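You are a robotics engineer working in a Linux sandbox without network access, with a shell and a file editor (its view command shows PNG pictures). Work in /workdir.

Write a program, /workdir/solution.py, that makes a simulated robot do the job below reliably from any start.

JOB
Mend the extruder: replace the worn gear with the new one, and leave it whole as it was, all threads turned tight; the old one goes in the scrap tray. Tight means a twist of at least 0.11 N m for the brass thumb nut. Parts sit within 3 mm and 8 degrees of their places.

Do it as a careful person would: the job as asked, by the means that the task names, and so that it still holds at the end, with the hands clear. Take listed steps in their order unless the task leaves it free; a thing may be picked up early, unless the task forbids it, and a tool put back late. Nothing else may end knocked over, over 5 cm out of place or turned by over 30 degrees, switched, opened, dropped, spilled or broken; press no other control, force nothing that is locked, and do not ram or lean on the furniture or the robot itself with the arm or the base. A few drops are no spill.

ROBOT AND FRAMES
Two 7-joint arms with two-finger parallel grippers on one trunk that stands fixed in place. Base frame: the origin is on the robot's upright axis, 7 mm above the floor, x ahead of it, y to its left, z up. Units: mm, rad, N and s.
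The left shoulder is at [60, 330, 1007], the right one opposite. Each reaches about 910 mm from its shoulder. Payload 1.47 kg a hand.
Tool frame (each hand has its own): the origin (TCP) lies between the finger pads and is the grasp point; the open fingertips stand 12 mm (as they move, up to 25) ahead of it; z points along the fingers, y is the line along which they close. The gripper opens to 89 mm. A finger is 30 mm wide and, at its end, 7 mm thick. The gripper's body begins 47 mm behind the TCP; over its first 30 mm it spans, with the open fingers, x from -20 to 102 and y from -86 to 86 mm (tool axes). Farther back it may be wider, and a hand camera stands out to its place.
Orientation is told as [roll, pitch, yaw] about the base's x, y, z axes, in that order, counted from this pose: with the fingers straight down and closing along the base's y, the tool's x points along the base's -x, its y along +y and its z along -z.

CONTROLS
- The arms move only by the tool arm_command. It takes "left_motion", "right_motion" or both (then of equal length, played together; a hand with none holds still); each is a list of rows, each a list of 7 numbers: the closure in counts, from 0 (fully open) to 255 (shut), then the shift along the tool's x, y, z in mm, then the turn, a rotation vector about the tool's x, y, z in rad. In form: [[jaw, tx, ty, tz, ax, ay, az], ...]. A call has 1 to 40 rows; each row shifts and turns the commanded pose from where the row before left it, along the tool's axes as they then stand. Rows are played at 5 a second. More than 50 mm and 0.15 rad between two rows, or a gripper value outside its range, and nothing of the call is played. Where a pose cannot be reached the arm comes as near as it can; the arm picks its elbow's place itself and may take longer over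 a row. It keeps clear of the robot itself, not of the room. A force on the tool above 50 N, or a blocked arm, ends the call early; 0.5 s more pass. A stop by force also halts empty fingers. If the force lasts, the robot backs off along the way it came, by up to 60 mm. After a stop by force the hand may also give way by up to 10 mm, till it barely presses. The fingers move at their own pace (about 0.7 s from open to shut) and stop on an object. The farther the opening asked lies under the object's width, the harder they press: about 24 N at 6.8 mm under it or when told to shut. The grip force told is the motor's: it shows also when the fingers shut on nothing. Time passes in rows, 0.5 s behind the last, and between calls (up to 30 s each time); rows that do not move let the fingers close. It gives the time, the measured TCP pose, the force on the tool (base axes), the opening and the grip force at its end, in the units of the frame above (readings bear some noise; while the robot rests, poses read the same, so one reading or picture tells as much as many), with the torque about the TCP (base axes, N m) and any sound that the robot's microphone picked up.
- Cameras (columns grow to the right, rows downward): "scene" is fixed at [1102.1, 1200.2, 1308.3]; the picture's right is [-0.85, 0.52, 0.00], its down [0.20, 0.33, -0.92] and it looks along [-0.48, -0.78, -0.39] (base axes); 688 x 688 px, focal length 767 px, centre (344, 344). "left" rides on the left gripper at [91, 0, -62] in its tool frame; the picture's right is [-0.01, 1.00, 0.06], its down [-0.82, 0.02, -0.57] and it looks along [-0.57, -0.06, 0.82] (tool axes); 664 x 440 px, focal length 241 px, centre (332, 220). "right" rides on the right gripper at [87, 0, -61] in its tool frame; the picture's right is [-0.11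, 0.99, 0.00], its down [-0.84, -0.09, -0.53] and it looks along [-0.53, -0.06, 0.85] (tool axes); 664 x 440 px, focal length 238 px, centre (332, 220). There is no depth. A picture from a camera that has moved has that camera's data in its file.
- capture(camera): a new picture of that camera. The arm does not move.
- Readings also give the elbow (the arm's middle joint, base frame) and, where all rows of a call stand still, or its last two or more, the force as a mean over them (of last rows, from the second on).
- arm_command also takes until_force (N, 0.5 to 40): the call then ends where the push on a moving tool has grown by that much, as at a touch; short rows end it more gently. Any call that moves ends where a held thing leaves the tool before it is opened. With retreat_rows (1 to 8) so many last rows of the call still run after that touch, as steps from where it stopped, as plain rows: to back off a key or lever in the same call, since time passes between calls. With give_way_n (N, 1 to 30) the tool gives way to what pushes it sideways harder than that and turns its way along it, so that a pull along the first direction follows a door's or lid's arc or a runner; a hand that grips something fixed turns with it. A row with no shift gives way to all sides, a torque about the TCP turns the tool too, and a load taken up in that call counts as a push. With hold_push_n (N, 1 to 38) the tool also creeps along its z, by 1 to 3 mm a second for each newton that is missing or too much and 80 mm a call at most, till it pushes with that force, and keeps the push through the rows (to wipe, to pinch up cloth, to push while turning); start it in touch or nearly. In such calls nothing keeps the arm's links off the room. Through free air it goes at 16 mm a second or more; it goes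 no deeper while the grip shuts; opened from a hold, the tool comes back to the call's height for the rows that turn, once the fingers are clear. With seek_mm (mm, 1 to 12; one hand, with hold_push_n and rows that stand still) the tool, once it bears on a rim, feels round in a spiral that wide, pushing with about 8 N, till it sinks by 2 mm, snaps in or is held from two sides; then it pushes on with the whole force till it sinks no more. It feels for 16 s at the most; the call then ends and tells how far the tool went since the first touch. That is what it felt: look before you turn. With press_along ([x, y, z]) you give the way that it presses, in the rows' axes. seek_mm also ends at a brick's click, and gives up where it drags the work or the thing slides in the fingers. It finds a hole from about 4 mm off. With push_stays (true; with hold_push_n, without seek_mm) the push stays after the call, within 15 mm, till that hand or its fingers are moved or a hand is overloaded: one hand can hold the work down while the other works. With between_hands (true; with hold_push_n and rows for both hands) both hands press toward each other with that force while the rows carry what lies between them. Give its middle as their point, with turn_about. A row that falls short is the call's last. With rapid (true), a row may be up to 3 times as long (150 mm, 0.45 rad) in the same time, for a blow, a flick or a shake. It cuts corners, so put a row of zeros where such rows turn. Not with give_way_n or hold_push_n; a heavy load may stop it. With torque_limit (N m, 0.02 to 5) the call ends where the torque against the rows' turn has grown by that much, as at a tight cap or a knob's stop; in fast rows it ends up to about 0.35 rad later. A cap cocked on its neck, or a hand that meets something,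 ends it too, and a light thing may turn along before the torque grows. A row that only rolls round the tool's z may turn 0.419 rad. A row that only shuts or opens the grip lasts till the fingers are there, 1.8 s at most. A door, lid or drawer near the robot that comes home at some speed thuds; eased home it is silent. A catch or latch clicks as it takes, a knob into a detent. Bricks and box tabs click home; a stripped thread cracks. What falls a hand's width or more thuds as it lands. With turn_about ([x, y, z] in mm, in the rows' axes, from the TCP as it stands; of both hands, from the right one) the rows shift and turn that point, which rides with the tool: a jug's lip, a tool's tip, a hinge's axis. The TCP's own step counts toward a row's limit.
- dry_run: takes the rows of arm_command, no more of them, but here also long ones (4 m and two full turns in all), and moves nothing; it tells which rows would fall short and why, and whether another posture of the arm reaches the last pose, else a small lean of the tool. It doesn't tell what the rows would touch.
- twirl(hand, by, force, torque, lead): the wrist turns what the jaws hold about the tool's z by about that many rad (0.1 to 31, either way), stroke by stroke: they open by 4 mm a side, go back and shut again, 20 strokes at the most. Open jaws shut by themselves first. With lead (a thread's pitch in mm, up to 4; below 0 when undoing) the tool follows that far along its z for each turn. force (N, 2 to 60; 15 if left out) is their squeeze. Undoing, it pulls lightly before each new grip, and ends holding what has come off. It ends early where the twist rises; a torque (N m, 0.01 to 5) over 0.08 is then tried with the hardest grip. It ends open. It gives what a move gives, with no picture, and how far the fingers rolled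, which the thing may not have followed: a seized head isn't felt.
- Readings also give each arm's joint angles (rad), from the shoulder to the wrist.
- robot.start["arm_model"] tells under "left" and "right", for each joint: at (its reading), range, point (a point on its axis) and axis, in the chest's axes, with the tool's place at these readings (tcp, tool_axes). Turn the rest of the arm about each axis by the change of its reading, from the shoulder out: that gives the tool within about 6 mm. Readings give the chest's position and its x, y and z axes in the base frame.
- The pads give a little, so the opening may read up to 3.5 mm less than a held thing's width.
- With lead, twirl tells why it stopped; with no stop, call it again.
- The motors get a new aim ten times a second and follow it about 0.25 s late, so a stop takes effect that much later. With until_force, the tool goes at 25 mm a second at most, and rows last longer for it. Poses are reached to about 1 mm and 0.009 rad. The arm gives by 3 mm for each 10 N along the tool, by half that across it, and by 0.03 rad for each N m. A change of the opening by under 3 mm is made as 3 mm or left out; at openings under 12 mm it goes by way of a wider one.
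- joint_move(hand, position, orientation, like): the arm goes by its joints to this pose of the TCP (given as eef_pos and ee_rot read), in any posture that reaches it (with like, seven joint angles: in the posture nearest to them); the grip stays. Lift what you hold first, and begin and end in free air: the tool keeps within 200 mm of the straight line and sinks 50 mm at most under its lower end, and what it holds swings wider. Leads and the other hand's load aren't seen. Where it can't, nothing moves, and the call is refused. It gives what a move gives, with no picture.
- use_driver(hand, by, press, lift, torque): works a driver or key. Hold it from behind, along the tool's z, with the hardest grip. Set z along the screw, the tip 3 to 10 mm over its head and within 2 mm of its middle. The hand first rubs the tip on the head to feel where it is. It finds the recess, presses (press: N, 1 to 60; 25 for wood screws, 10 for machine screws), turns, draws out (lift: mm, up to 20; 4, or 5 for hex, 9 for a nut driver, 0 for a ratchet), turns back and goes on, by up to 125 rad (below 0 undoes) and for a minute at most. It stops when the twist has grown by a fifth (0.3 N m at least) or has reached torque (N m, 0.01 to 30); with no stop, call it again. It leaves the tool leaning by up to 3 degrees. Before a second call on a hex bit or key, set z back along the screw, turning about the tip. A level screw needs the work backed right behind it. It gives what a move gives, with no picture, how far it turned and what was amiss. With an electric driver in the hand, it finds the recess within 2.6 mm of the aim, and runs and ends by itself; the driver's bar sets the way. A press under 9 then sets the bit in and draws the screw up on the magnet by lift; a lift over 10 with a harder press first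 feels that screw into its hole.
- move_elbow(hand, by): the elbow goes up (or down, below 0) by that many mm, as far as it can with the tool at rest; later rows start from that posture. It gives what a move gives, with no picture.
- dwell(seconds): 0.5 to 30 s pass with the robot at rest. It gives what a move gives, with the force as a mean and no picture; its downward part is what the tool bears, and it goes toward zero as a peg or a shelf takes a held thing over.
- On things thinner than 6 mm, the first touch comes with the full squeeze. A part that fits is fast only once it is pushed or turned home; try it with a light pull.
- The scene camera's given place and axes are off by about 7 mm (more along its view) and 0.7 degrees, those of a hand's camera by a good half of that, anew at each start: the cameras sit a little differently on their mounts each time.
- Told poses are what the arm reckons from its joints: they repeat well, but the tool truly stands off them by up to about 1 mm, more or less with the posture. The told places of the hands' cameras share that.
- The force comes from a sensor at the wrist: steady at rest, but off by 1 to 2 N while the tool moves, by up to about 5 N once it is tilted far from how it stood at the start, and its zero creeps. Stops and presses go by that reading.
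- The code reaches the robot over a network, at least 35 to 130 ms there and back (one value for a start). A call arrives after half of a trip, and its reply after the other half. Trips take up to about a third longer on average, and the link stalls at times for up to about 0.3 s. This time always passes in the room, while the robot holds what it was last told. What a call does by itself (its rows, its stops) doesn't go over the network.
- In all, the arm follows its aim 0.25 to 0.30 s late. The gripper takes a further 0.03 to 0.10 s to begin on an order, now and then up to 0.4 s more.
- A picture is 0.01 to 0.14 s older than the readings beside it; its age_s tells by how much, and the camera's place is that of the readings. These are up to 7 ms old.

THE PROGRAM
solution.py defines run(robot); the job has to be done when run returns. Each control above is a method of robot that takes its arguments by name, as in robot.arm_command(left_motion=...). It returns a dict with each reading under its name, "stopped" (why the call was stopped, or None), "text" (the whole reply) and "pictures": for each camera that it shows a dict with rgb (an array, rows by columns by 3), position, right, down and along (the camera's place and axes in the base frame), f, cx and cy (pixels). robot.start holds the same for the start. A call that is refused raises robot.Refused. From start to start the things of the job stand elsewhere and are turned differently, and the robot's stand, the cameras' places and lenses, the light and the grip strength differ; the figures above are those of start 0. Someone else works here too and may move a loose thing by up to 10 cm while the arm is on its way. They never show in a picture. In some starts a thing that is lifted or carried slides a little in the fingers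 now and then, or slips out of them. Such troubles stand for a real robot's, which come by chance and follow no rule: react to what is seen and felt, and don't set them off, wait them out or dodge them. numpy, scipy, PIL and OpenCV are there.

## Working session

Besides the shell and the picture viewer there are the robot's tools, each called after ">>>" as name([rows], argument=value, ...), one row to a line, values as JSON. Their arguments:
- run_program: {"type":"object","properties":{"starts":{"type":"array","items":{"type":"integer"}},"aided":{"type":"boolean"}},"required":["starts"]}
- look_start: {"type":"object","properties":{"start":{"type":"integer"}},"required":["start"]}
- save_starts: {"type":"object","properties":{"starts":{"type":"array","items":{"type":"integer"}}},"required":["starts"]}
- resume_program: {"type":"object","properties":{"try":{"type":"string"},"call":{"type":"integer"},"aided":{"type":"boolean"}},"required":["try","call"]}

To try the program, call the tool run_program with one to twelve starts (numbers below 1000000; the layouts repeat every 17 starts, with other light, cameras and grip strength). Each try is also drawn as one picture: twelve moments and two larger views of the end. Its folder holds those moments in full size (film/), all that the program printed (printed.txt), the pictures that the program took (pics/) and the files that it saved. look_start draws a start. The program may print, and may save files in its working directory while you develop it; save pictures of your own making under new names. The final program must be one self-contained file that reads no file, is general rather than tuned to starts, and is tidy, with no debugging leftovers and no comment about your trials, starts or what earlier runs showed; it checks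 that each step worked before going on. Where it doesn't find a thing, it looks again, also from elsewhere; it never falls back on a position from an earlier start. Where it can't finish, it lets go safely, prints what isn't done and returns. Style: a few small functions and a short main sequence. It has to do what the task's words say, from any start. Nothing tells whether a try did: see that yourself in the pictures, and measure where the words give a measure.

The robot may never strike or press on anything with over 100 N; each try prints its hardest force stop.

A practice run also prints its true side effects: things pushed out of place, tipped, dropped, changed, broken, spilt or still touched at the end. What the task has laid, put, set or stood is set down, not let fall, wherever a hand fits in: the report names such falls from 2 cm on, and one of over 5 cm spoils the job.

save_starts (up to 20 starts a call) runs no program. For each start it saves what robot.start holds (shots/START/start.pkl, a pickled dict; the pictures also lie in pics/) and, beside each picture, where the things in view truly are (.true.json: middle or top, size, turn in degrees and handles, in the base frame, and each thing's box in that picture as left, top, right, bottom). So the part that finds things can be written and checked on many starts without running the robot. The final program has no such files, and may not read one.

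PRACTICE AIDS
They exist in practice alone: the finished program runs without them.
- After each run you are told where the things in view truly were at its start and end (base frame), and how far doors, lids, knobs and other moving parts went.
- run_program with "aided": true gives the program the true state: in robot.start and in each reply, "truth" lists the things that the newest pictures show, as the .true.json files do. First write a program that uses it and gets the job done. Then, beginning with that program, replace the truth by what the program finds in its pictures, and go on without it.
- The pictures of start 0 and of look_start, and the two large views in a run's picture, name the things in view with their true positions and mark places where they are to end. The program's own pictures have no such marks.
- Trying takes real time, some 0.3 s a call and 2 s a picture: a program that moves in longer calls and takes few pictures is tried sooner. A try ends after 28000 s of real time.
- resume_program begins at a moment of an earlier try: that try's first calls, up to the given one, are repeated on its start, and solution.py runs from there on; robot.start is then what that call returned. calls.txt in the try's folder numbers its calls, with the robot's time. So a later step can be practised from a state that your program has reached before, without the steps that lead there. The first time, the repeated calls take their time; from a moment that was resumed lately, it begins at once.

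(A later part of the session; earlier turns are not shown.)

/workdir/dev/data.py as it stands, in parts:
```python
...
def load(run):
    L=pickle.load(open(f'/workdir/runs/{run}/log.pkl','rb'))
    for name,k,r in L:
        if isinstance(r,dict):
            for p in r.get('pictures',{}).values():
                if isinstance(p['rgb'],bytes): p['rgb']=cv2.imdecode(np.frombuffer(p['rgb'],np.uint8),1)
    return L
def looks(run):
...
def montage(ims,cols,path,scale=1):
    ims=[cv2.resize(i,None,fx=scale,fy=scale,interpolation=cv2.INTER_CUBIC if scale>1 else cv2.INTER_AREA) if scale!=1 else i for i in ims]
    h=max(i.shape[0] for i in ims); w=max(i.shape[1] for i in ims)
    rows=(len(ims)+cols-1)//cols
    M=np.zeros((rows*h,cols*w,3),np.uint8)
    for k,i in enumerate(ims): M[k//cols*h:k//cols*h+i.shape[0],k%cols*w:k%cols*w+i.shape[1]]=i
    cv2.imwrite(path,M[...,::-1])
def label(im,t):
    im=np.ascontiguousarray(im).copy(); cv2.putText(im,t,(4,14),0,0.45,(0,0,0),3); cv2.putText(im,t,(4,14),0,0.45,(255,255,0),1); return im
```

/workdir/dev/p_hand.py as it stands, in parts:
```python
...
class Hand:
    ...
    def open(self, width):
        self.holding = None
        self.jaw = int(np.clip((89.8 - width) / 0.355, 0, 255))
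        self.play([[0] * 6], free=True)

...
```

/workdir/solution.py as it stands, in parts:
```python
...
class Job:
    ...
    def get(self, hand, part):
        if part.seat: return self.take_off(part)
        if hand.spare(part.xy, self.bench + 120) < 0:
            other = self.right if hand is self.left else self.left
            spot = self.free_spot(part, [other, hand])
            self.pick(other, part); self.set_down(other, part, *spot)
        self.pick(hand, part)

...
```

```bash
cd /workdir; ls -la --time-style=full-iso runs/013*/log.pkl runs/013*/solution.py; python3 - <<'E'
import sys; sys.path.insert(0,'dev')
from data import *
ims=[]
for r in ('013_start6','013_start7'):
    st,K=looks(r); ims.append(label(K[0]['pic']['rgb'],r)); print([t['name'] for t in K[0]['truth']])
st,K=looks('013_start1')
for k in K:
    if k['n'] in (145,153,157,186): ims.append(label(k['pic']['rgb'],str(k['n'])+k['tag']))
st,K=looks('013_start3')
for k in K:
    if k['n'] in (159,163): ims.append(label(k['pic']['rgb'],str(k['n'])+k['tag']))
montage(ims,2,'out/a.png')
for run,a,b in (('013_start1',140,162),('013_start3',159,167)):
    L=load(run); n=0
    for name,k,r in L:
        if name in('print','start'): continue
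        n+=1
        if a<=n<=b:
            s='right' if run.endswith('1') else 'left'
            print(n,name,r.get('clock'),r.get(s+'_eef_pos'),r.get(s+'_ee_rot'),r.get(s+'_width'),r.get(s+'_ft_force'),r.get('stopped'),[(t['name'],t.get('centre'),t['yaw']) for t in r['truth'] if t['name'] in('new gear','spares tray')])
E
```

```text
-rw-r--r-- 1 agent agent 20616420 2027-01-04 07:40:32.022880153 +0000 runs/013_start0/log.pkl
-rw-r--r-- 1 agent agent    24015 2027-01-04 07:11:25.499285473 +0000 runs/013_start0/solution.py
-rw-r--r-- 1 agent agent 10311024 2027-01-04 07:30:53.662859015 +0000 runs/013_start1/log.pkl
-rw-r--r-- 1 agent agent    24015 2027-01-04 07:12:36.546768228 +0000 runs/013_start1/solution.py
-rw-r--r-- 1 agent agent 12643348 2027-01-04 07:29:27.342855860 +0000 runs/013_start3/log.pkl
-rw-r--r-- 1 agent agent    24015 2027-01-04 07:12:15.757712347 +0000 runs/013_start3/solution.py
-rw-r--r-- 1 agent agent 19388609 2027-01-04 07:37:49.550874215 +0000 runs/013_start4/log.pkl
-rw-r--r-- 1 agent agent    24015 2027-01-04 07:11:44.764788364 +0000 runs/013_start4/solution.py
-rw-r--r-- 1 agent agent  1459875 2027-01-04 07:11:52.242817297 +0000 runs/013_start6/log.pkl
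-rw-r--r-- 1 agent agent    24015 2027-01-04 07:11:45.636888812 +0000 runs/013_start6/solution.py
-rw-r--r-- 1 agent agent  1178583 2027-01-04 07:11:50.893819409 +0000 runs/013_start7/log.pkl
-rw-r--r-- 1 agent agent    24015 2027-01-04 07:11:43.398777586 +0000 runs/013_start7/solution.py
[]
[]
140 arm_command 514.9 [582.4, -116.5, 1028.8] [0.002, -0.004, 3.14] 69.8 [-0.2, 0.1, -0.4] None [('new gear', [583.0, -117.0, 880.0], 140.0), ('spares tray', [593.0, -93.0, 883.0], -78.0)]
141 capture None None None None None None [('new gear', [583.0, -117.0, 880.0], 140.0), ('spares tray', [593.0, -93.0, 883.0], -78.0)]
142 arm_command 516.2 [582.8, -116.5, 1028.9] [0.002, -0.004, 3.14] 26.6 [-0.3, 0.0, -0.3] None [('new gear', [583.0, -117.0, 880.0], 140.0), ('spares tray', [593.0, -93.0, 883.0], -78.0)]
143 arm_command 519.0 [583.3, -117.1, 1027.6] [-0.005, -0.004, 1.831] 26.6 [-0.3, 0.2, -0.3] None [('new gear', [583.0, -117.0, 880.0], 140.0), ('spares tray', [593.0, -93.0, 883.0], -78.0)]
144 arm_command 520.2 [583.2, -117.5, 949.3] [0.0, -0.002, 1.832] 26.6 [0.0, -0.1, -0.2] None [('new gear', [583.0, -117.0, 880.0], 140.0), ('spares tray', [593.0, -93.0, 883.0], -78.0)]
145 capture None None None None None None [('new gear', [583.0, -117.0, 880.0], 140.0), ('spares tray', [593.0, -93.0, 883.0], -78.0)]
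146 arm_command 521.1 [583.2, -116.6, 934.3] [-0.002, 0.005, 1.834] 26.6 [-0.5, 0.0, -0.4] None [('new gear', [617.0, -101.0, 880.0], 137.0), ('spares tray', [593.0, -93.0, 883.0], -78.0)]
147 arm_command 523.3 [583.2, -116.6, 905.3] [0.0, -0.002, 1.834] 26.6 [-0.3, 0.2, 0.0] None [('new gear', [617.0, -101.0, 880.0], 137.0), ('spares tray', [593.0, -93.0, 883.0], -78.0)]
148 arm_command 524.3 [583.2, -116.5, 905.3] [0.0, -0.002, 1.834] 0.0 [-0.5, 0.2, -0.2] None [('new gear', [617.0, -101.0, 880.0], 137.0), ('spares tray', [593.0, -93.0, 883.0], -78.0)]
149 arm_command 525.5 [583.2, -116.5, 905.3] [0.0, -0.002, 1.834] 31.0 [-0.4, 0.1, -0.2] None [('new gear', [617.0, -101.0, 880.0], 137.0), ('spares tray', [593.0, -93.0, 883.0], -78.0)]
150 arm_command 526.7 [583.1, -116.6, 905.2] [0.0, -0.002, 1.834] 69.8 [-0.5, 0.0, -0.2] None [('new gear', [629.0, -98.0, 881.0], 139.0), ('spares tray', [593.0, -94.0, 882.0], -78.0)]
151 arm_command 528.1 [583.1, -116.5, 1027.8] [-0.002, -0.002, 1.833] 69.8 [-0.2, 0.3, -0.1] None [('new gear', [628.0, -98.0, 880.0], 139.0), ('spares tray', [593.0, -94.0, 883.0], -78.0)]
152 arm_command 528.9 [582.7, -116.4, 1027.7] [-0.004, 0.007, 1.832] 69.8 [-0.4, 0.0, -0.1] None [('new gear', [628.0, -98.0, 880.0], 139.0), ('spares tray', [593.0, -94.0, 883.0], -78.0)]
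153 capture None None None None None None [('new gear', [628.0, -98.0, 880.0], 139.0), ('spares tray', [593.0, -94.0, 883.0], -78.0)]
154 arm_command 530.2 [582.8, -116.8, 1027.7] [-0.004, 0.007, 1.832] 26.6 [-0.4, 0.2, -0.3] None [('new gear', [628.0, -98.0, 880.0], 139.0), ('spares tray', [593.0, -94.0, 883.0], -78.0)]
155 arm_command 533.4 [627.9, -97.6, 1028.0] [0.003, -0.005, -2.875] 26.6 [-0.4, 0.1, -0.2] None [('new gear', [628.0, -98.0, 880.0], 139.0), ('spares tray', [593.0, -94.0, 883.0], -78.0)]
156 arm_command 534.6 [628.1, -97.7, 950.6] [-0.007, 0.001, -2.875] 26.6 [-0.4, 0.3, -0.1] None [('new gear', [628.0, -98.0, 880.0], 139.0), ('spares tray', [593.0, -94.0, 883.0], -78.0)]
157 capture None None None None None None [('new gear', [628.0, -98.0, 880.0], 139.0), ('spares tray', [593.0, -94.0, 883.0], -78.0)]
158 arm_command 535.7 [627.3, -98.1, 935.0] [0.002, 0.0, -2.883] 26.6 [-0.3, 0.1, -0.2] None [('new gear', [628.0, -98.0, 880.0], 139.0), ('spares tray', [593.0, -94.0, 883.0], -78.0)]
159 arm_command 536.5 [628.4, -98.0, 934.7] [0.002, -0.002, -2.883] 26.6 [-0.2, 0.1, -0.4] None [('new gear', [628.0, -98.0, 880.0], 139.0), ('spares tray', [593.0, -94.0, 883.0], -78.0)]
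160 arm_command 538.2 [628.6, -97.9, 921.9] [0.002, 0.0, -2.883] 26.6 [-0.9, 0.1, 0.4] stopped in row 5 (right hand): the force on the tool changed by as much as was asked; the commanded pose now lies on the row's line, as far along as the tool got [('new gear', [629.0, -98.0, 880.0], 139.0), ('spares tray', [593.0, -93.0, 883.0], -78.0)]
161 arm_command 539.4 [628.6, -97.9, 921.9] [0.002, -0.002, -2.883] 69.1 [-0.5, 0.2, -0.2] None [('new gear', [629.0, -98.0, 880.0], 139.0), ('spares tray', [593.0, -93.0, 883.0], -78.0)]
162 arm_command 541.0 [628.3, -98.3, 1027.5] [0.002, 0.0, -2.885] 69.1 [-0.4, 0.0, -0.1] None [('new gear', [629.0, -98.0, 880.0], 139.0), ('spares tray', [593.0, -93.0, 883.0], -78.0)]
159 capture None None None None None None [('new gear', [543.0, -65.0, 881.0], -125.0), ('spares tray', [568.0, -48.0, 885.0], -63.0)]
160 arm_command 510.1 [542.9, -64.5, 1026.9] [-0.004, 0.002, -0.265] 26.4 [0.5, -1.0, -0.3] None [('new gear', [543.0, -65.0, 881.0], -125.0), ('spares tray', [568.0, -48.0, 885.0], -63.0)]
161 arm_command 512.2 [542.8, -65.0, 1025.7] [0.002, 0.0, 0.524] 26.4 [0.4, -0.6, 0.0] None [('new gear', [543.0, -65.0, 881.0], -125.0), ('spares tray', [568.0, -48.0, 885.0], -63.0)]
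162 arm_command 513.6 [542.5, -65.1, 952.2] [-0.004, -0.002, 0.529] 26.4 [0.4, -0.7, -0.4] None [('new gear', [543.0, -65.0, 881.0], -125.0), ('spares tray', [568.0, -48.0, 885.0], -63.0)]
163 capture None None None None None None [('new gear', [543.0, -65.0, 881.0], -125.0), ('spares tray', [568.0, -48.0, 885.0], -63.0)]
164 arm_command 514.6 [542.9, -64.9, 937.4] [-0.002, -0.002, 0.524] 26.4 [-0.2, -1.4, 0.2] None [('new gear', [543.0, -65.0, 881.0], -125.0), ('spares tray', [568.0, -48.0, 885.0], -63.0)]
165 arm_command 517.1 [543.5, -64.5, 909.9] [0.002, 0.0, 0.52] 26.4 [0.7, -0.7, 0.5] stopped in row 8 (left hand): the force on the tool changed by as much as was asked; the commanded pose now lies on the row's line, as far along as the tool got [('new gear', [543.0, -65.0, 881.0], -125.0), ('spares tray', [568.0, -48.0, 885.0], -63.0)]
166 arm_command 519.0 [543.3, -64.5, 909.9] [0.002, 0.0, 0.52] 69.8 [0.6, -0.4, -0.5] None [('new gear', [543.0, -65.0, 881.0], -125.0), ('spares tray', [568.0, -48.0, 885.0], -63.0)]
167 arm_command 520.5 [542.6, -65.2, 1025.2] [0.003, 0.002, 0.52] 69.8 [0.5, -0.3, -0.8] None [('new gear', [543.0, -65.0, 881.0], -125.0), ('spares tray', [568.0, -48.0, 885.0], -63.0)]
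```

View /workdir/out/a.png

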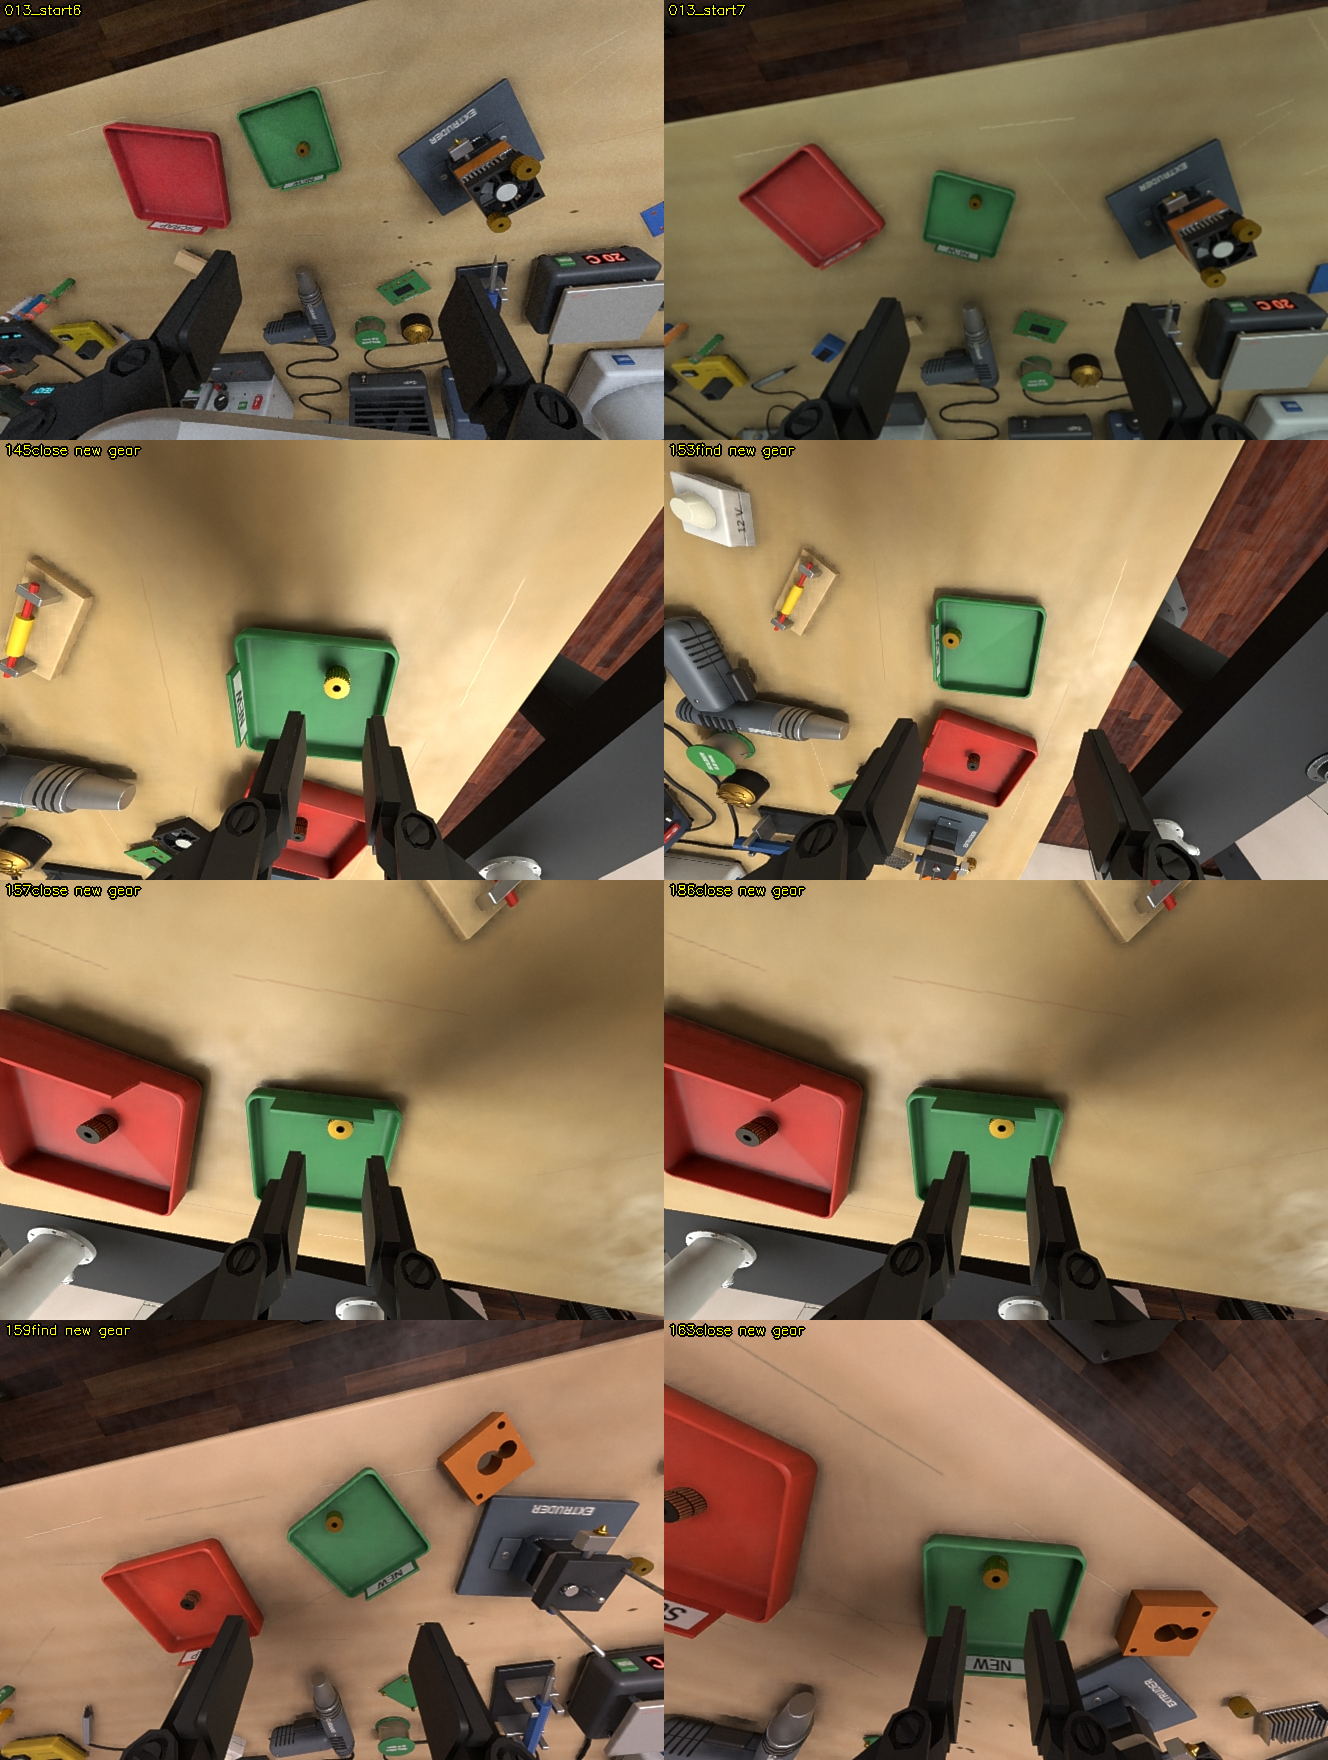

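```bash
cd /workdir; cat > dev/held.py <<'E'
import sys; sys.path.insert(0,'/workdir/dev')
from data import *
from scipy.spatial.transform import Rotation as R
names=('new gear','worn gear','gear cover','finned cooler','cooling fan','brass thumb nut')
for run in sys.argv[1:]:
    L=load(run); n=0; prev=None; print('==',run, [ (t['name'],t['size']) for t in L[0][2].get('truth',[]) if 'tray' in t['name']])
    for name,k,r in L:
        if name in('print','start'): continue
        n+=1
        if name=='capture': continue
        cur=None
        for s in ('left','right'):
            if r[s+'_grip_force']>5 and r[s+'_width']>5:
                p=np.array(r[s+'_eef_pos']); A=R.from_euler('xyz',r[s+'_ee_rot']).as_matrix()@np.diag([-1,1,-1])
                T=[t for t in r['truth'] if t['name'] in names and abs(t['size'][0]-r[s+'_width'])<4]
                if not T: continue
                t=min(T,key=lambda t:np.linalg.norm(np.array(t['centre'])-p+[0,0,17]))
                o=A.T@(np.array(t['centre'])-p)
                if np.linalg.norm(o)>60: continue
                cur=(t['name'],o,t['tilt'])
                if prev is None or prev[0]!=cur[0]: print('\n',t['name'],r[s+'_grip_force'],end=': ')
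                if prev is None or prev[0]!=cur[0] or np.linalg.norm(o-prev[1])>1.3 or abs(cur[2]-prev[2])>1: print(n,o.round(1),t['tilt'],end=' | '); prev=cur
        if cur is None and r['left_grip_force']<5 and r['right_grip_force']<5: prev=None
    print()
E
python3 dev/held.py 012_start8 012_start19 013_start0 013_start1 013_start3 013_start4; grep -h -E "nut top|SOUND|seek|touch [a-z ]* (True|False)" runs/013*/printed.txt
```

```text
== 012_start8 [('scrap tray', [113.0, 113.0]), ('scrap tray', [124.0, 124.0, 37.0]), ('spares tray', [98.0, 98.0, 28.0])]

 brass thumb nut 28.2: 20 [ 0.4  0.3 23.7] 0 | 
 brass thumb nut 28.2: 23 [-0.2 -0.2 22.5] 1 | 
 brass thumb nut 28.1: 40 [ 0.3  0.  23.4] 0 | 
 brass thumb nut 28.6: 43 [-0.6 -0.2 23.3] 1 | 
 cooling fan 27.9: 59 [ 0.4  0.5 20.9] 0 | 
 finned cooler 27.7: 75 [ 0.4  0.3 20.7] 0 | 
 gear cover 27.8: 91 [ 0.3 -0.1 17.9] 0 | 
 worn gear 28.1: 107 [-0.1  0.2 24.5] 0 | 
 worn gear 28.2: 125 [ 0.3  0.3 25.9] 0 | 
 new gear 28.0: 143 [ 0.3  0.6 24.3] 1 | 
 gear cover 27.8: 162 [-0.3  0.1 18.3] 0 | 
 finned cooler 27.5: 183 [ 0.6  0.3 21.1] 0 | 
 cooling fan 27.5: 204 [-0.4 -0.1 20.4] 0 | 
 brass thumb nut 27.7: 223 [-0.1  0.2 24. ] 0 | 
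 brass thumb nut 28.1: 253 [-0.5  0.2 24.2] 0 | 
== 012_start19 [('scrap tray', [103.0, 103.0])]

 gear cover 28.0: 16 [ 0.1 -0.4 10.2] 0 | 
 brass thumb nut 28.2: 30 [-0.3 -0.3 23. ] 0 | 
 brass thumb nut 28.4: 32 [ 0.3  0.5 21.9] 1 | 37 [-0.9 -0.1 22. ] 1 | 
 brass thumb nut 27.8: 49 [ 0.2 -0.2 23.2] 0 | 
 brass thumb nut 27.6: 52 [-0.5  0.7 22.5] 2 | 
 cooling fan 28.0: 68 [-0.4 -0.7 20.4] 0 | 
 finned cooler 27.7: 84 [ 0.2  0.1 20.1] 0 | 
 gear cover 27.9: 100 [-0.6  0.2 17.5] 0 | 
 worn gear 28.3: 116 [ 0.1 -0.3 24.7] 0 | 119 [ 0.7  0.4 25.7] 0 | 
 worn gear 27.9: 134 [ 0.2  0.4 25.3] 0 | 
 new gear 28.5: 151 [-0.   0.2 25.5] 1 | 
 new gear 27.5: 168 [ 0.2  0.1 24.9] 0 | 
 gear cover 27.8: 190 [ 0.2 -0.  18.1] 0 | 
 finned cooler 27.9: 209 [ 0.1  0.4 20.4] 0 | 
 cooling fan 27.4: 230 [-0.2  0.3 21.7] 0 | 
 brass thumb nut 27.8: 250 [-0.4 -0.2 24.4] 0 | 256 [-0.6  0.2 22.3] 0 | 
 brass thumb nut 28.3: 277 [ 0.5  0.5 24.1] 0 | 279 [ 0.8 -0.9 23.3] 0 | 283 [-1.2 -0.4 20.3] 2 | 
== 013_start0 [('scrap tray', [111.0, 111.0]), ('scrap tray', [121.0, 121.0, 43.0]), ('spares tray', [93.0, 93.0, 30.0])]

 brass thumb nut 24.2: 25 [-1.6  0.4 21.5] 0 | 
 brass thumb nut 23.5: 27 [ 0.7 -0.1 21.5] 0 | 30 [-0.2  1.2 21.1] 0 | 
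 brass thumb nut 23.6: 45 [-0.2  0.7 22.6] 0 | 
 brass thumb nut 24.2: 47 [ 1.2  0.3 22. ] 1 | 49 [ 0.3 -0.4 22.6] 1 | 50 [-0.5  1.  25.2] 0 | 
 cooling fan 24.1: 65 [-0.2  0.2 20.6] 0 | 68 [ 1.2  0.8 21.5] 0 | 
 finned cooler 24.1: 83 [-0.4 -0.1 19.7] 0 | 86 [ 0.7  0.2 23.8] 1 | 
 gear cover 24.0: 101 [-0.4 -0.3 17.7] 0 | 104 [ 0.8  0.5 17.8] 0 | 
 worn gear 23.7: 119 [-0.1  0.6 24.3] 0 | 
 new gear 24.0: 148 [-0.4  0.2 25.2] 0 | 
 new gear 23.9: 168 [-0.4  0.6 24.7] 0 | 170 [-1.7  0.7 24.4] 0 | 
 gear cover 24.2: 194 [-0.3  1.  16.1] 0 | 197 [-2.2 -0.8 16.2] 0 | 204 [-1.7  0.3 15.3] 0 | 
 finned cooler 23.4: 219 [ 0.1  1.  19.8] 0 | 221 [-0.7 -0.2 20. ] 0 | 
 cooling fan 24.1: 241 [-0.4 -0.1 20. ] 0 | 243 [ 0.6  0.7 19.7] 0 | 
 brass thumb nut 24.3: 262 [ 0.4  1.  23.1] 0 | 264 [-0.1 -0.5 23.5] 0 | 269 [ 1.2  0.5 23.5] 0 | 
 brass thumb nut 23.7: 294 [ 0.5  1.  22.6] 0 | 296 [ 0.2 -0.3 22.2] 0 | 299 [ 0.  -1.2 23.2] 0 | 301 [ 1.4  1.3 22.7] 0 | 
== 013_start1 [('scrap tray', [112.0, 112.0]), ('scrap tray', [122.0, 122.0, 42.0])]

 brass thumb nut 27.3: 23 [-1.1 -0.6 24.6] 0 | 
 brass thumb nut 27.7: 26 [ 0.3 -0.3 24.5] 0 | 31 [-0.8  0.3 24.9] 1 | 
 brass thumb nut 27.4: 44 [-0.1 -0.7 24.1] 0 | 
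 brass thumb nut 28.4: 47 [-0.7 -0.8 23.6] 1 | 
 cooling fan 27.9: 65 [ 0.3  0.4 20.8] 0 | 
 finned cooler 27.6: 84 [ 0.9 -0.1 21.1] 0 | 
 gear cover 28.0: 102 [ 0.1  0.4 19.9] 0 | 
 worn gear 28.2: 120 [-1.2  0.1 24.5] 0 | 
== 013_start3 [('scrap tray', [106.0, 106.0]), ('spares tray', [97.0, 97.0, 30.0]), ('scrap tray', [116.0, 116.0, 43.0])]

 brass thumb nut 27.8: 22 [ 0.5 -0.7 24.6] 0 | 
 brass thumb nut 28.0: 25 [-0.1 -0.7 25.2] 1 | 
 brass thumb nut 28.0: 44 [ 0.3 -0.4 23. ] 0 | 
 brass thumb nut 28.1: 46 [-0.2 -0.6 21.9] 0 | 
 cooling fan 28.0: 64 [-0.   0.4 21.7] 0 | 69 [ 1.3  0.2 21.4] 0 | 
 finned cooler 27.9: 82 [-0.3  0.1 20.2] 0 | 
 gear cover 27.3: 100 [-0.6  0.5 18.7] 0 | 103 [ 0.5  0.1 17.9] 0 | 
 worn gear 28.0: 118 [-0.   1.  24.9] 0 | 121 [-0.  -0.3 25.4] 0 | 
 worn gear 28.2: 145 [-0.2 -0.6 26.6] 0 | 
== 013_start4 [('scrap tray', [111.0, 111.0]), ('spares tray', [94.0, 94.0, 28.0]), ('scrap tray', [121.0, 121.0, 42.0])]

 brass thumb nut 27.5: 22 [-0.4  0.2 23. ] 0 | 
 brass thumb nut 28.6: 24 [-0.1 -0.3 24.5] 1 | 
 brass thumb nut 28.1: 42 [-0.2 -0.1 22.7] 0 | 
 brass thumb nut 28.5: 44 [-0.2 -0.3 23. ] 1 | 47 [ 1.1 -0.2 23.2] 1 | 
 cooling fan 28.0: 63 [ 0.   0.1 21.4] 0 | 
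 finned cooler 27.8: 81 [-0.1  0.1 20.3] 0 | 
 gear cover 27.7: 100 [ 0.1  0.1 16.8] 0 | 105 [-0.6 -0.1 18.1] 0 | 
 worn gear 27.8: 118 [ 0.3 -0.4 24.6] 0 | 
 worn gear 27.8: 146 [ 0.1 -0.7 25.1] 0 | 
 new gear 28.2: 166 [ 0.5 -0.4 25.7] 0 | 
 new gear 28.3: 186 [-1.   0.3 24.7] 0 | 
 gear cover 27.5: 209 [ 1.  -0.2 18.1] 0 | 
 finned cooler 28.5: 230 [-0.6  0.4 21.4] 0 | 
 cooling fan 27.8: 252 [-0.3  0.2 19.9] 0 | 
 brass thumb nut 28.5: 273 [-0.2  0.4 23.7] 0 | 
 brass thumb nut 28.0: 306 [-0.3 -0.4 24.3] 0 | 
[15] nut top True 25.9 1.0 [-0.8 -0.4  0.6]
[174] touch new gear True -0.28
[202] touch gear cover True 38.08
[204] seek None [-2.4, -0.4, -0.8] -1.72
[225] touch finned cooler True -0.12
[246] touch cooling fan True -0.22
[267] touch brass thumb nut True 3.67
[299] touch brass thumb nut True 3.27
[14] nut top True 23.37 0.99 [-0.2  0.   0.6]
[14] nut top True 25.09 0.97 [ 0.  -0.3  0.8]
[14] nut top True 24.47 0.94 [-0.2  0.1  0.3]
[193] touch new gear True -0.13
[214] touch gear cover True -0.62
[236] touch finned cooler True 0.92
[257] touch cooling fan True -0.64
[278] touch brass thumb nut True 2.79
[311] touch brass thumb nut True 3.69
```

```bash
cd /workdir; cat > dev/col.py <<'E'
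import sys; sys.path.insert(0,'/workdir/dev')
from data import *
def tone(rgb):
    log=np.log(cv2.GaussianBlur(rgb.astype(np.float32),(0,0),0.8)+15)
    t=np.dstack([log[...,0]-log[...,1],log[...,1]-log[...,2],log.mean(2)])
    flat=t[:300:2,::2].reshape(-1,3)
    warm=flat[flat[:,0]+flat[:,1]>0.2]
    w=np.median(warm[warm[:,2]>np.percentile(warm[:,2],65)],0)
    w=np.median(flat[(abs(flat-w)<[0.12,0.2,0.5]).all(1)],0)
    return t-w,w
def proj(p,P):
    A=np.array([p[k] for k in('right','down','along')]); q=(P-np.array(p['position']))@A.T
    return p['f']*q[...,:2]/np.maximum(q[...,2:],1)+[p['cx']-.5,p['cy']-.5]
if __name__=='__main__':
    S={}
    rng=np.random.default_rng(0)
    for run in ['012_start8','012_start19','013_start0','013_start1','013_start3','013_start4','013_start6','013_start7']:
        st,K=looks(run); W=[]
        for k in K:
            t,w=tone(k['pic']['rgb']); 
            if k['side']=='left': W.append(w)
            tcp=np.array(k['last'][k['side']+'_eef_pos'])
            if k['tag'].startswith(('held','touch')): continue
            for T in k['truth']:
                if 'foot_top_z' not in T or np.hypot(*(np.array(T['centre'][:2])-tcp[:2]))>40: continue
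                n=T['name']; c=np.array(T['centre'][:2]); f,top=T['foot_top_z']
                cam=np.array(k['pic']['position']); d=cam[:2]-c; d/=np.linalg.norm(d)
                if n=='extruder': P=np.c_[c+d*42+rng.uniform(-6,6,(40,2)),np.full(40,f+4)]
                elif 'tray' in n: P=np.c_[c+d*20+rng.uniform(-15,15,(40,2)),np.full(40,f+4)]
                elif f<880:
                    a=rng.uniform(0,6.3,40); r=rng.uniform(.2,.3,40)*T['size'][0]
                    P=np.c_[c+np.c_[np.cos(a),np.sin(a)]*r[:,None],np.full(40,top-3)]
                    a=np.arctan2(d[1],d[0])+rng.uniform(-1.5,1.5,40); r=T['size'][0]*.72+rng.uniform(5,15,40)
                    Q=np.c_[c+np.c_[np.cos(a),np.sin(a)]*r[:,None],np.full(40,f)]
                    uv=proj(k['pic'],Q).round().astype(int)
                    if 'gear' not in n or n=='gear cover': S.setdefault('wood',[]).append(t[uv[:,1],uv[:,0]])
                else: continue
                uv=proj(k['pic'],P).round().astype(int).clip(0,[663,439])
                S.setdefault(n,[]).append(t[uv[:,1],uv[:,0]])
        print(run,np.median(W,0).round(2),np.min(W,0).round(2),np.max(W,0).round(2))
    im=np.full((800,1400,3),255,np.uint8)
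    C={'wood':(200,170,120),'extruder':(0,0,255),'gear cover':(255,128,0),'finned cooler':(0,200,200),'cooling fan':(0,0,0),'brass thumb nut':(200,200,0),'new gear':(120,160,0),'worn gear':(160,0,160),'scrap tray':(255,0,0),'spares tray':(0,180,0)}
    for n in C:
        a=np.vstack(S[n]); print(n,len(a),[np.percentile(a[:,i],[3,15,50,85,97]).round(2).tolist() for i in range(3)])
        for x in a:
            cv2.circle(im,(int(350+x[0]*300),int(560-x[1]*300)),1,C[n],-1)
            cv2.circle(im,(int(1000+(x[0]+x[1])*200),int(250-x[2]*250)),1,C[n],-1)
    cv2.line(im,(350,0),(350,800),(128,)*3);cv2.line(im,(0,560),(700,560),(128,)*3);cv2.line(im,(1000,0),(1000,800),(128,)*3);cv2.line(im,(700,250),(1400,250),(128,)*3)
    cv2.imwrite('out/a.png',im[...,::-1])
E
python3 dev/col.py | sed -E 's/([0-9]\.[0-9]{2})[0-9]+/\1/g'
```

```text
012_start8 [0.11 0.29 5.17] [0.1  0.27 5.06] [0.12 0.3  5.28]
012_start19 [0.21 0.21 4.99] [0.2  0.19 4.88] [0.22 0.23 5.11]
013_start0 [0.2  0.25 4.81] [0.18 0.22 4.68] [0.21 0.26 4.93]
013_start1 [0.1 0.3 5.2] [0.09 0.28 4.95] [0.11 0.33 5.32]
013_start3 [0.22 0.21 5.1 ] [0.21 0.18 4.94] [0.22 0.21 5.27]
013_start4 [0.08 0.2  5.02] [0.07 0.19 4.89] [0.09 0.22 5.17]
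013_start6 [0.13 0.26 4.98] [0.13 0.26 4.98] [0.13 0.26 4.98]
013_start7 [0.09 0.33 4.79] [0.09 0.33 4.79] [0.09 0.33 4.79]
wood 2000 [[-0.02, -0.01, 0.0, 0.02, 0.03], [-0.04, -0.02, -0.0, 0.02, 0.05], [-0.34, -0.2, -0.02, 0.06, 0.11]]
extruder 3320 [[-0.25, -0.23, -0.21, -0.17, -0.14], [-0.37, -0.33, -0.3, -0.26, -0.21], [-1.25, -1.12, -0.63, -0.35, 0.11]]
gear cover 400 [[0.28, 0.32, 0.35, 0.41, 0.58], [0.0, 0.11, 0.37, 0.58, 0.7], [-1.59, -1.17, -0.33, -0.12, 0.0]]
finned cooler 400 [[-0.17, -0.16, -0.14, -0.11, -0.1], [-0.3, -0.28, -0.24, -0.2, -0.16], [-1.0, -0.79, -0.4, 0.51, 0.63]]
cooling fan 400 [[-0.18, -0.16, -0.13, -0.08, -0.04], [-0.36, -0.29, -0.24, -0.18, -0.1], [-2.11, -1.75, -1.22, -0.44, 0.29]]
brass thumb nut 800 [[0.02, 0.07, 0.12, 0.17, 0.21], [0.3, 0.4, 0.49, 0.61, 0.76], [-1.36, -1.07, -0.59, 0.01, 0.29]]
new gear 1560 [[-0.54, -0.39, 0.01, 0.15, 0.22], [-0.01, 0.27, 0.5, 0.72, 0.85], [-1.6, -1.24, -0.79, -0.14, 0.33]]
worn gear 720 [[-0.11, -0.08, -0.02, 0.17, 0.36], [-0.19, -0.17, -0.14, -0.02, 0.12], [-1.81, -1.36, -1.05, -0.77, -0.45]]
scrap tray 160 [[0.61, 0.66, 0.73, 0.85, 0.88], [-0.25, -0.23, -0.07, -0.02, 0.01], [-0.87, -0.73, -0.56, -0.51, -0.49]]
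spares tray 1280 [[-0.74, -0.64, -0.59, -0.19, 0.12], [-0.05, 0.02, 0.11, 0.46, 0.73], [-1.3, -0.84, -0.43, -0.17, -0.07]]
```

View /workdir/out/a.png

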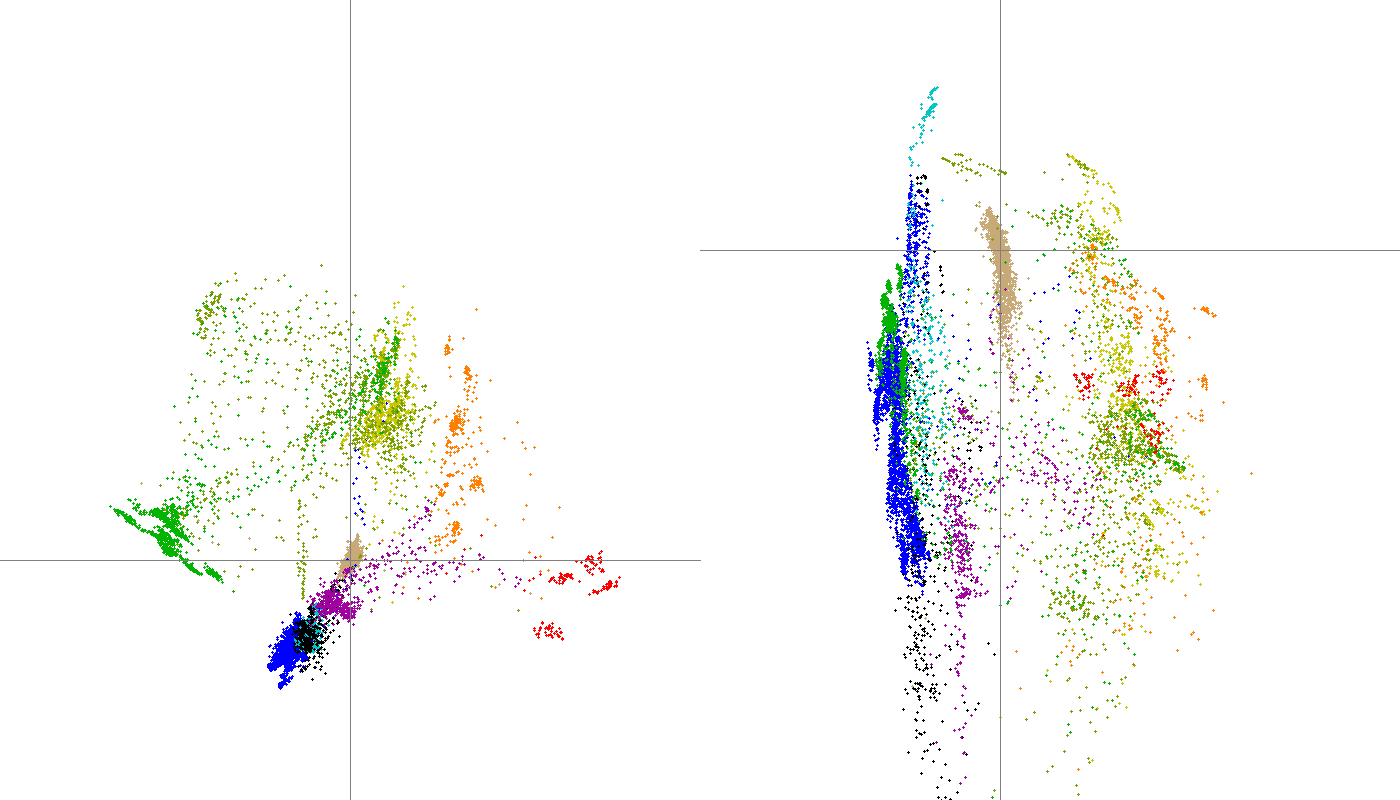

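```bash
cd /workdir; python3 - <<'E'
import json,glob,numpy as np,os,pickle
lay={}
for d in sorted(os.listdir('shots'),key=int):
    for f in glob.glob(f'shots/{d}/pics/*.true.json'):
        J=json.load(open(f)); J=J if isinstance(J,list) else J.get('things',J)
        for t in J:
            if 'centre' in t and 'size' in t: lay.setdefault(int(d)%17,{})[t['name']]=t
pickle.dump(lay,open('dev/lay.pkl','wb'))
for l in sorted(lay):
    T=lay[l]; o=[str(l)]
    for n in ('extruder','spares tray','scrap tray'):
        o.append(f"{n[:3]} {T[n]['centre'][:2]} {T[n]['yaw']} {T[n]['size'][0]}" if n in T else '-')
    if 'new gear' in T and 'spares tray' in T:
        a=np.radians(T['spares tray']['yaw']); d=np.subtract(T['new gear']['centre'],T['spares tray']['centre'])[:2]
        o.append('gear '+str((d@np.array([[np.cos(a),-np.sin(a)],[np.sin(a),np.cos(a)]])).round()))
    t=T.get('extruder leaflet')
    if t:
        a=np.radians(t['yaw']); R=np.array([[np.cos(a),-np.sin(a)],[np.sin(a),np.cos(a)]])
        C=np.array([[i,j] for i in(-.5,.5) for j in(-.5,.5)])*t['size'][:2]@R.T+t['centre'][:2]
        o.append(f"leaf x {C[:,0].min():.0f}..{C[:,0].max():.0f} y>{C[:,1].min():.0f} top {t['foot_top_z'][1]}")
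    print(' | '.join(o))
P=[(pickle.load(open(f,'rb'))) for f in glob.glob('shots/*/start.pkl')]
for s in('left','right'):
    A=np.array([p[s+'_eef_pos']+p[s+'_ee_rot'] for p in P]); print(s,A.min(0),A.max(0))
E
```

```text
0 | ext [623.0, 396.0] -89.0 130.0 | spa [631.0, -77.0] -103.0 93.0 | scr [616.0, 89.0] -101.0 121.0 | gear [12.  8.]
1 | ext [573.0, 242.0] -94.0 129.0 | - | scr [568.0, 60.0] -96.0 122.0
2 | ext [701.0, 186.0] -96.0 128.0 | spa [641.0, -219.0] -92.0 95.0 | scr [658.0, -53.0] -81.0 112.0 | gear [ 16. -13.]
3 | ext [619.0, 115.0] -105.0 126.0 | spa [568.0, -48.0] -63.0 97.0 | scr [599.0, -230.0] -86.0 116.0 | gear [  4. -30.]
4 | ext [617.0, 193.0] 180.0 122.0 | spa [620.0, -99.0] -87.0 94.0 | scr [561.0, -288.0] -86.0 121.0 | gear [-11.   3.]
5 | ext [587.0, 164.0] -91.0 120.0 | spa [555.0, -143.0] -36.0 93.0 | scr [511.0, -7.0] -84.0 116.0 | gear [  9. -31.]
6 | ext [576.0, 132.0] -57.0 123.0 | spa [537.0, -66.0] -81.0 95.0 | scr [566.0, -225.0] -102.0 127.0 | gear [-11.  10.]
7 | ext [630.0, 172.0] -68.0 122.0 | spa [596.0, -67.0] -118.0 97.0 | scr [550.0, -247.0] -71.0 123.0 | gear [ -5. -24.]
8 | ext [612.0, 165.0] -145.0 126.0 | spa [593.0, 1.0] -93.0 98.0 | scr [557.0, -180.0] -83.0 124.0 | gear [ 15. -20.]
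9 | ext [592.0, 210.0] -159.0 129.0 | spa [576.0, -10.0] -106.0 98.0 | scr [537.0, -213.0] -140.0 116.0 | gear [-15.  -9.] | leaf x 486..712 y>473 top 1124.0
10 | ext [502.0, 280.0] -110.0 127.0 | spa [614.0, -204.0] -67.0 94.0 | scr [575.0, -23.0] -110.0 115.0 | gear [-22.  -5.] | leaf x 404..600 y>441 top 1109.0
11 | ext [642.0, 342.0] -18.0 124.0 | spa [675.0, 129.0] -82.0 97.0 | scr [700.0, -38.0] -128.0 125.0 | gear [ -3. -12.]
12 | ext [621.0, 69.0] -49.0 124.0 | spa [627.0, -231.0] -72.0 98.0 | scr [631.0, -90.0] -74.0 115.0 | gear [14. -8.]
13 | ext [644.0, 309.0] -177.0 128.0 | spa [649.0, 113.0] -58.0 93.0 | scr [621.0, -94.0] -91.0 124.0 | gear [-26. -13.]
14 | ext [546.0, 239.0] -125.0 123.0 | spa [573.0, -15.0] -103.0 99.0 | scr [568.0, -164.0] -104.0 112.0 | gear [-20.  -6.]
15 | ext [694.0, 273.0] -88.0 122.0 | spa [663.0, 58.0] -85.0 97.0 | scr [672.0, -191.0] -104.0 116.0 | gear [ -9. -22.]
16 | ext [651.0, 221.0] -37.0 127.0 | spa [566.0, -179.0] -114.0 93.0 | scr [577.0, -30.0] -110.0 116.0 | gear [15.  9.]
left [ 2.896e+02  1.680e+02  1.138e+03 -3.000e-03 -3.000e-03 -4.000e-03] [4.3610e+02 4.3990e+02 1.2397e+03 4.0000e-03 2.0000e-03 3.0000e-03]
right [ 3.1700e+02 -1.3170e+02  1.1248e+03 -2.0000e-03 -4.0000e-03 -2.0000e-03] [4.5800e+02 3.2000e+01 1.2213e+03 3.0000e-03 0.0000e+00 2.0000e-03]
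```

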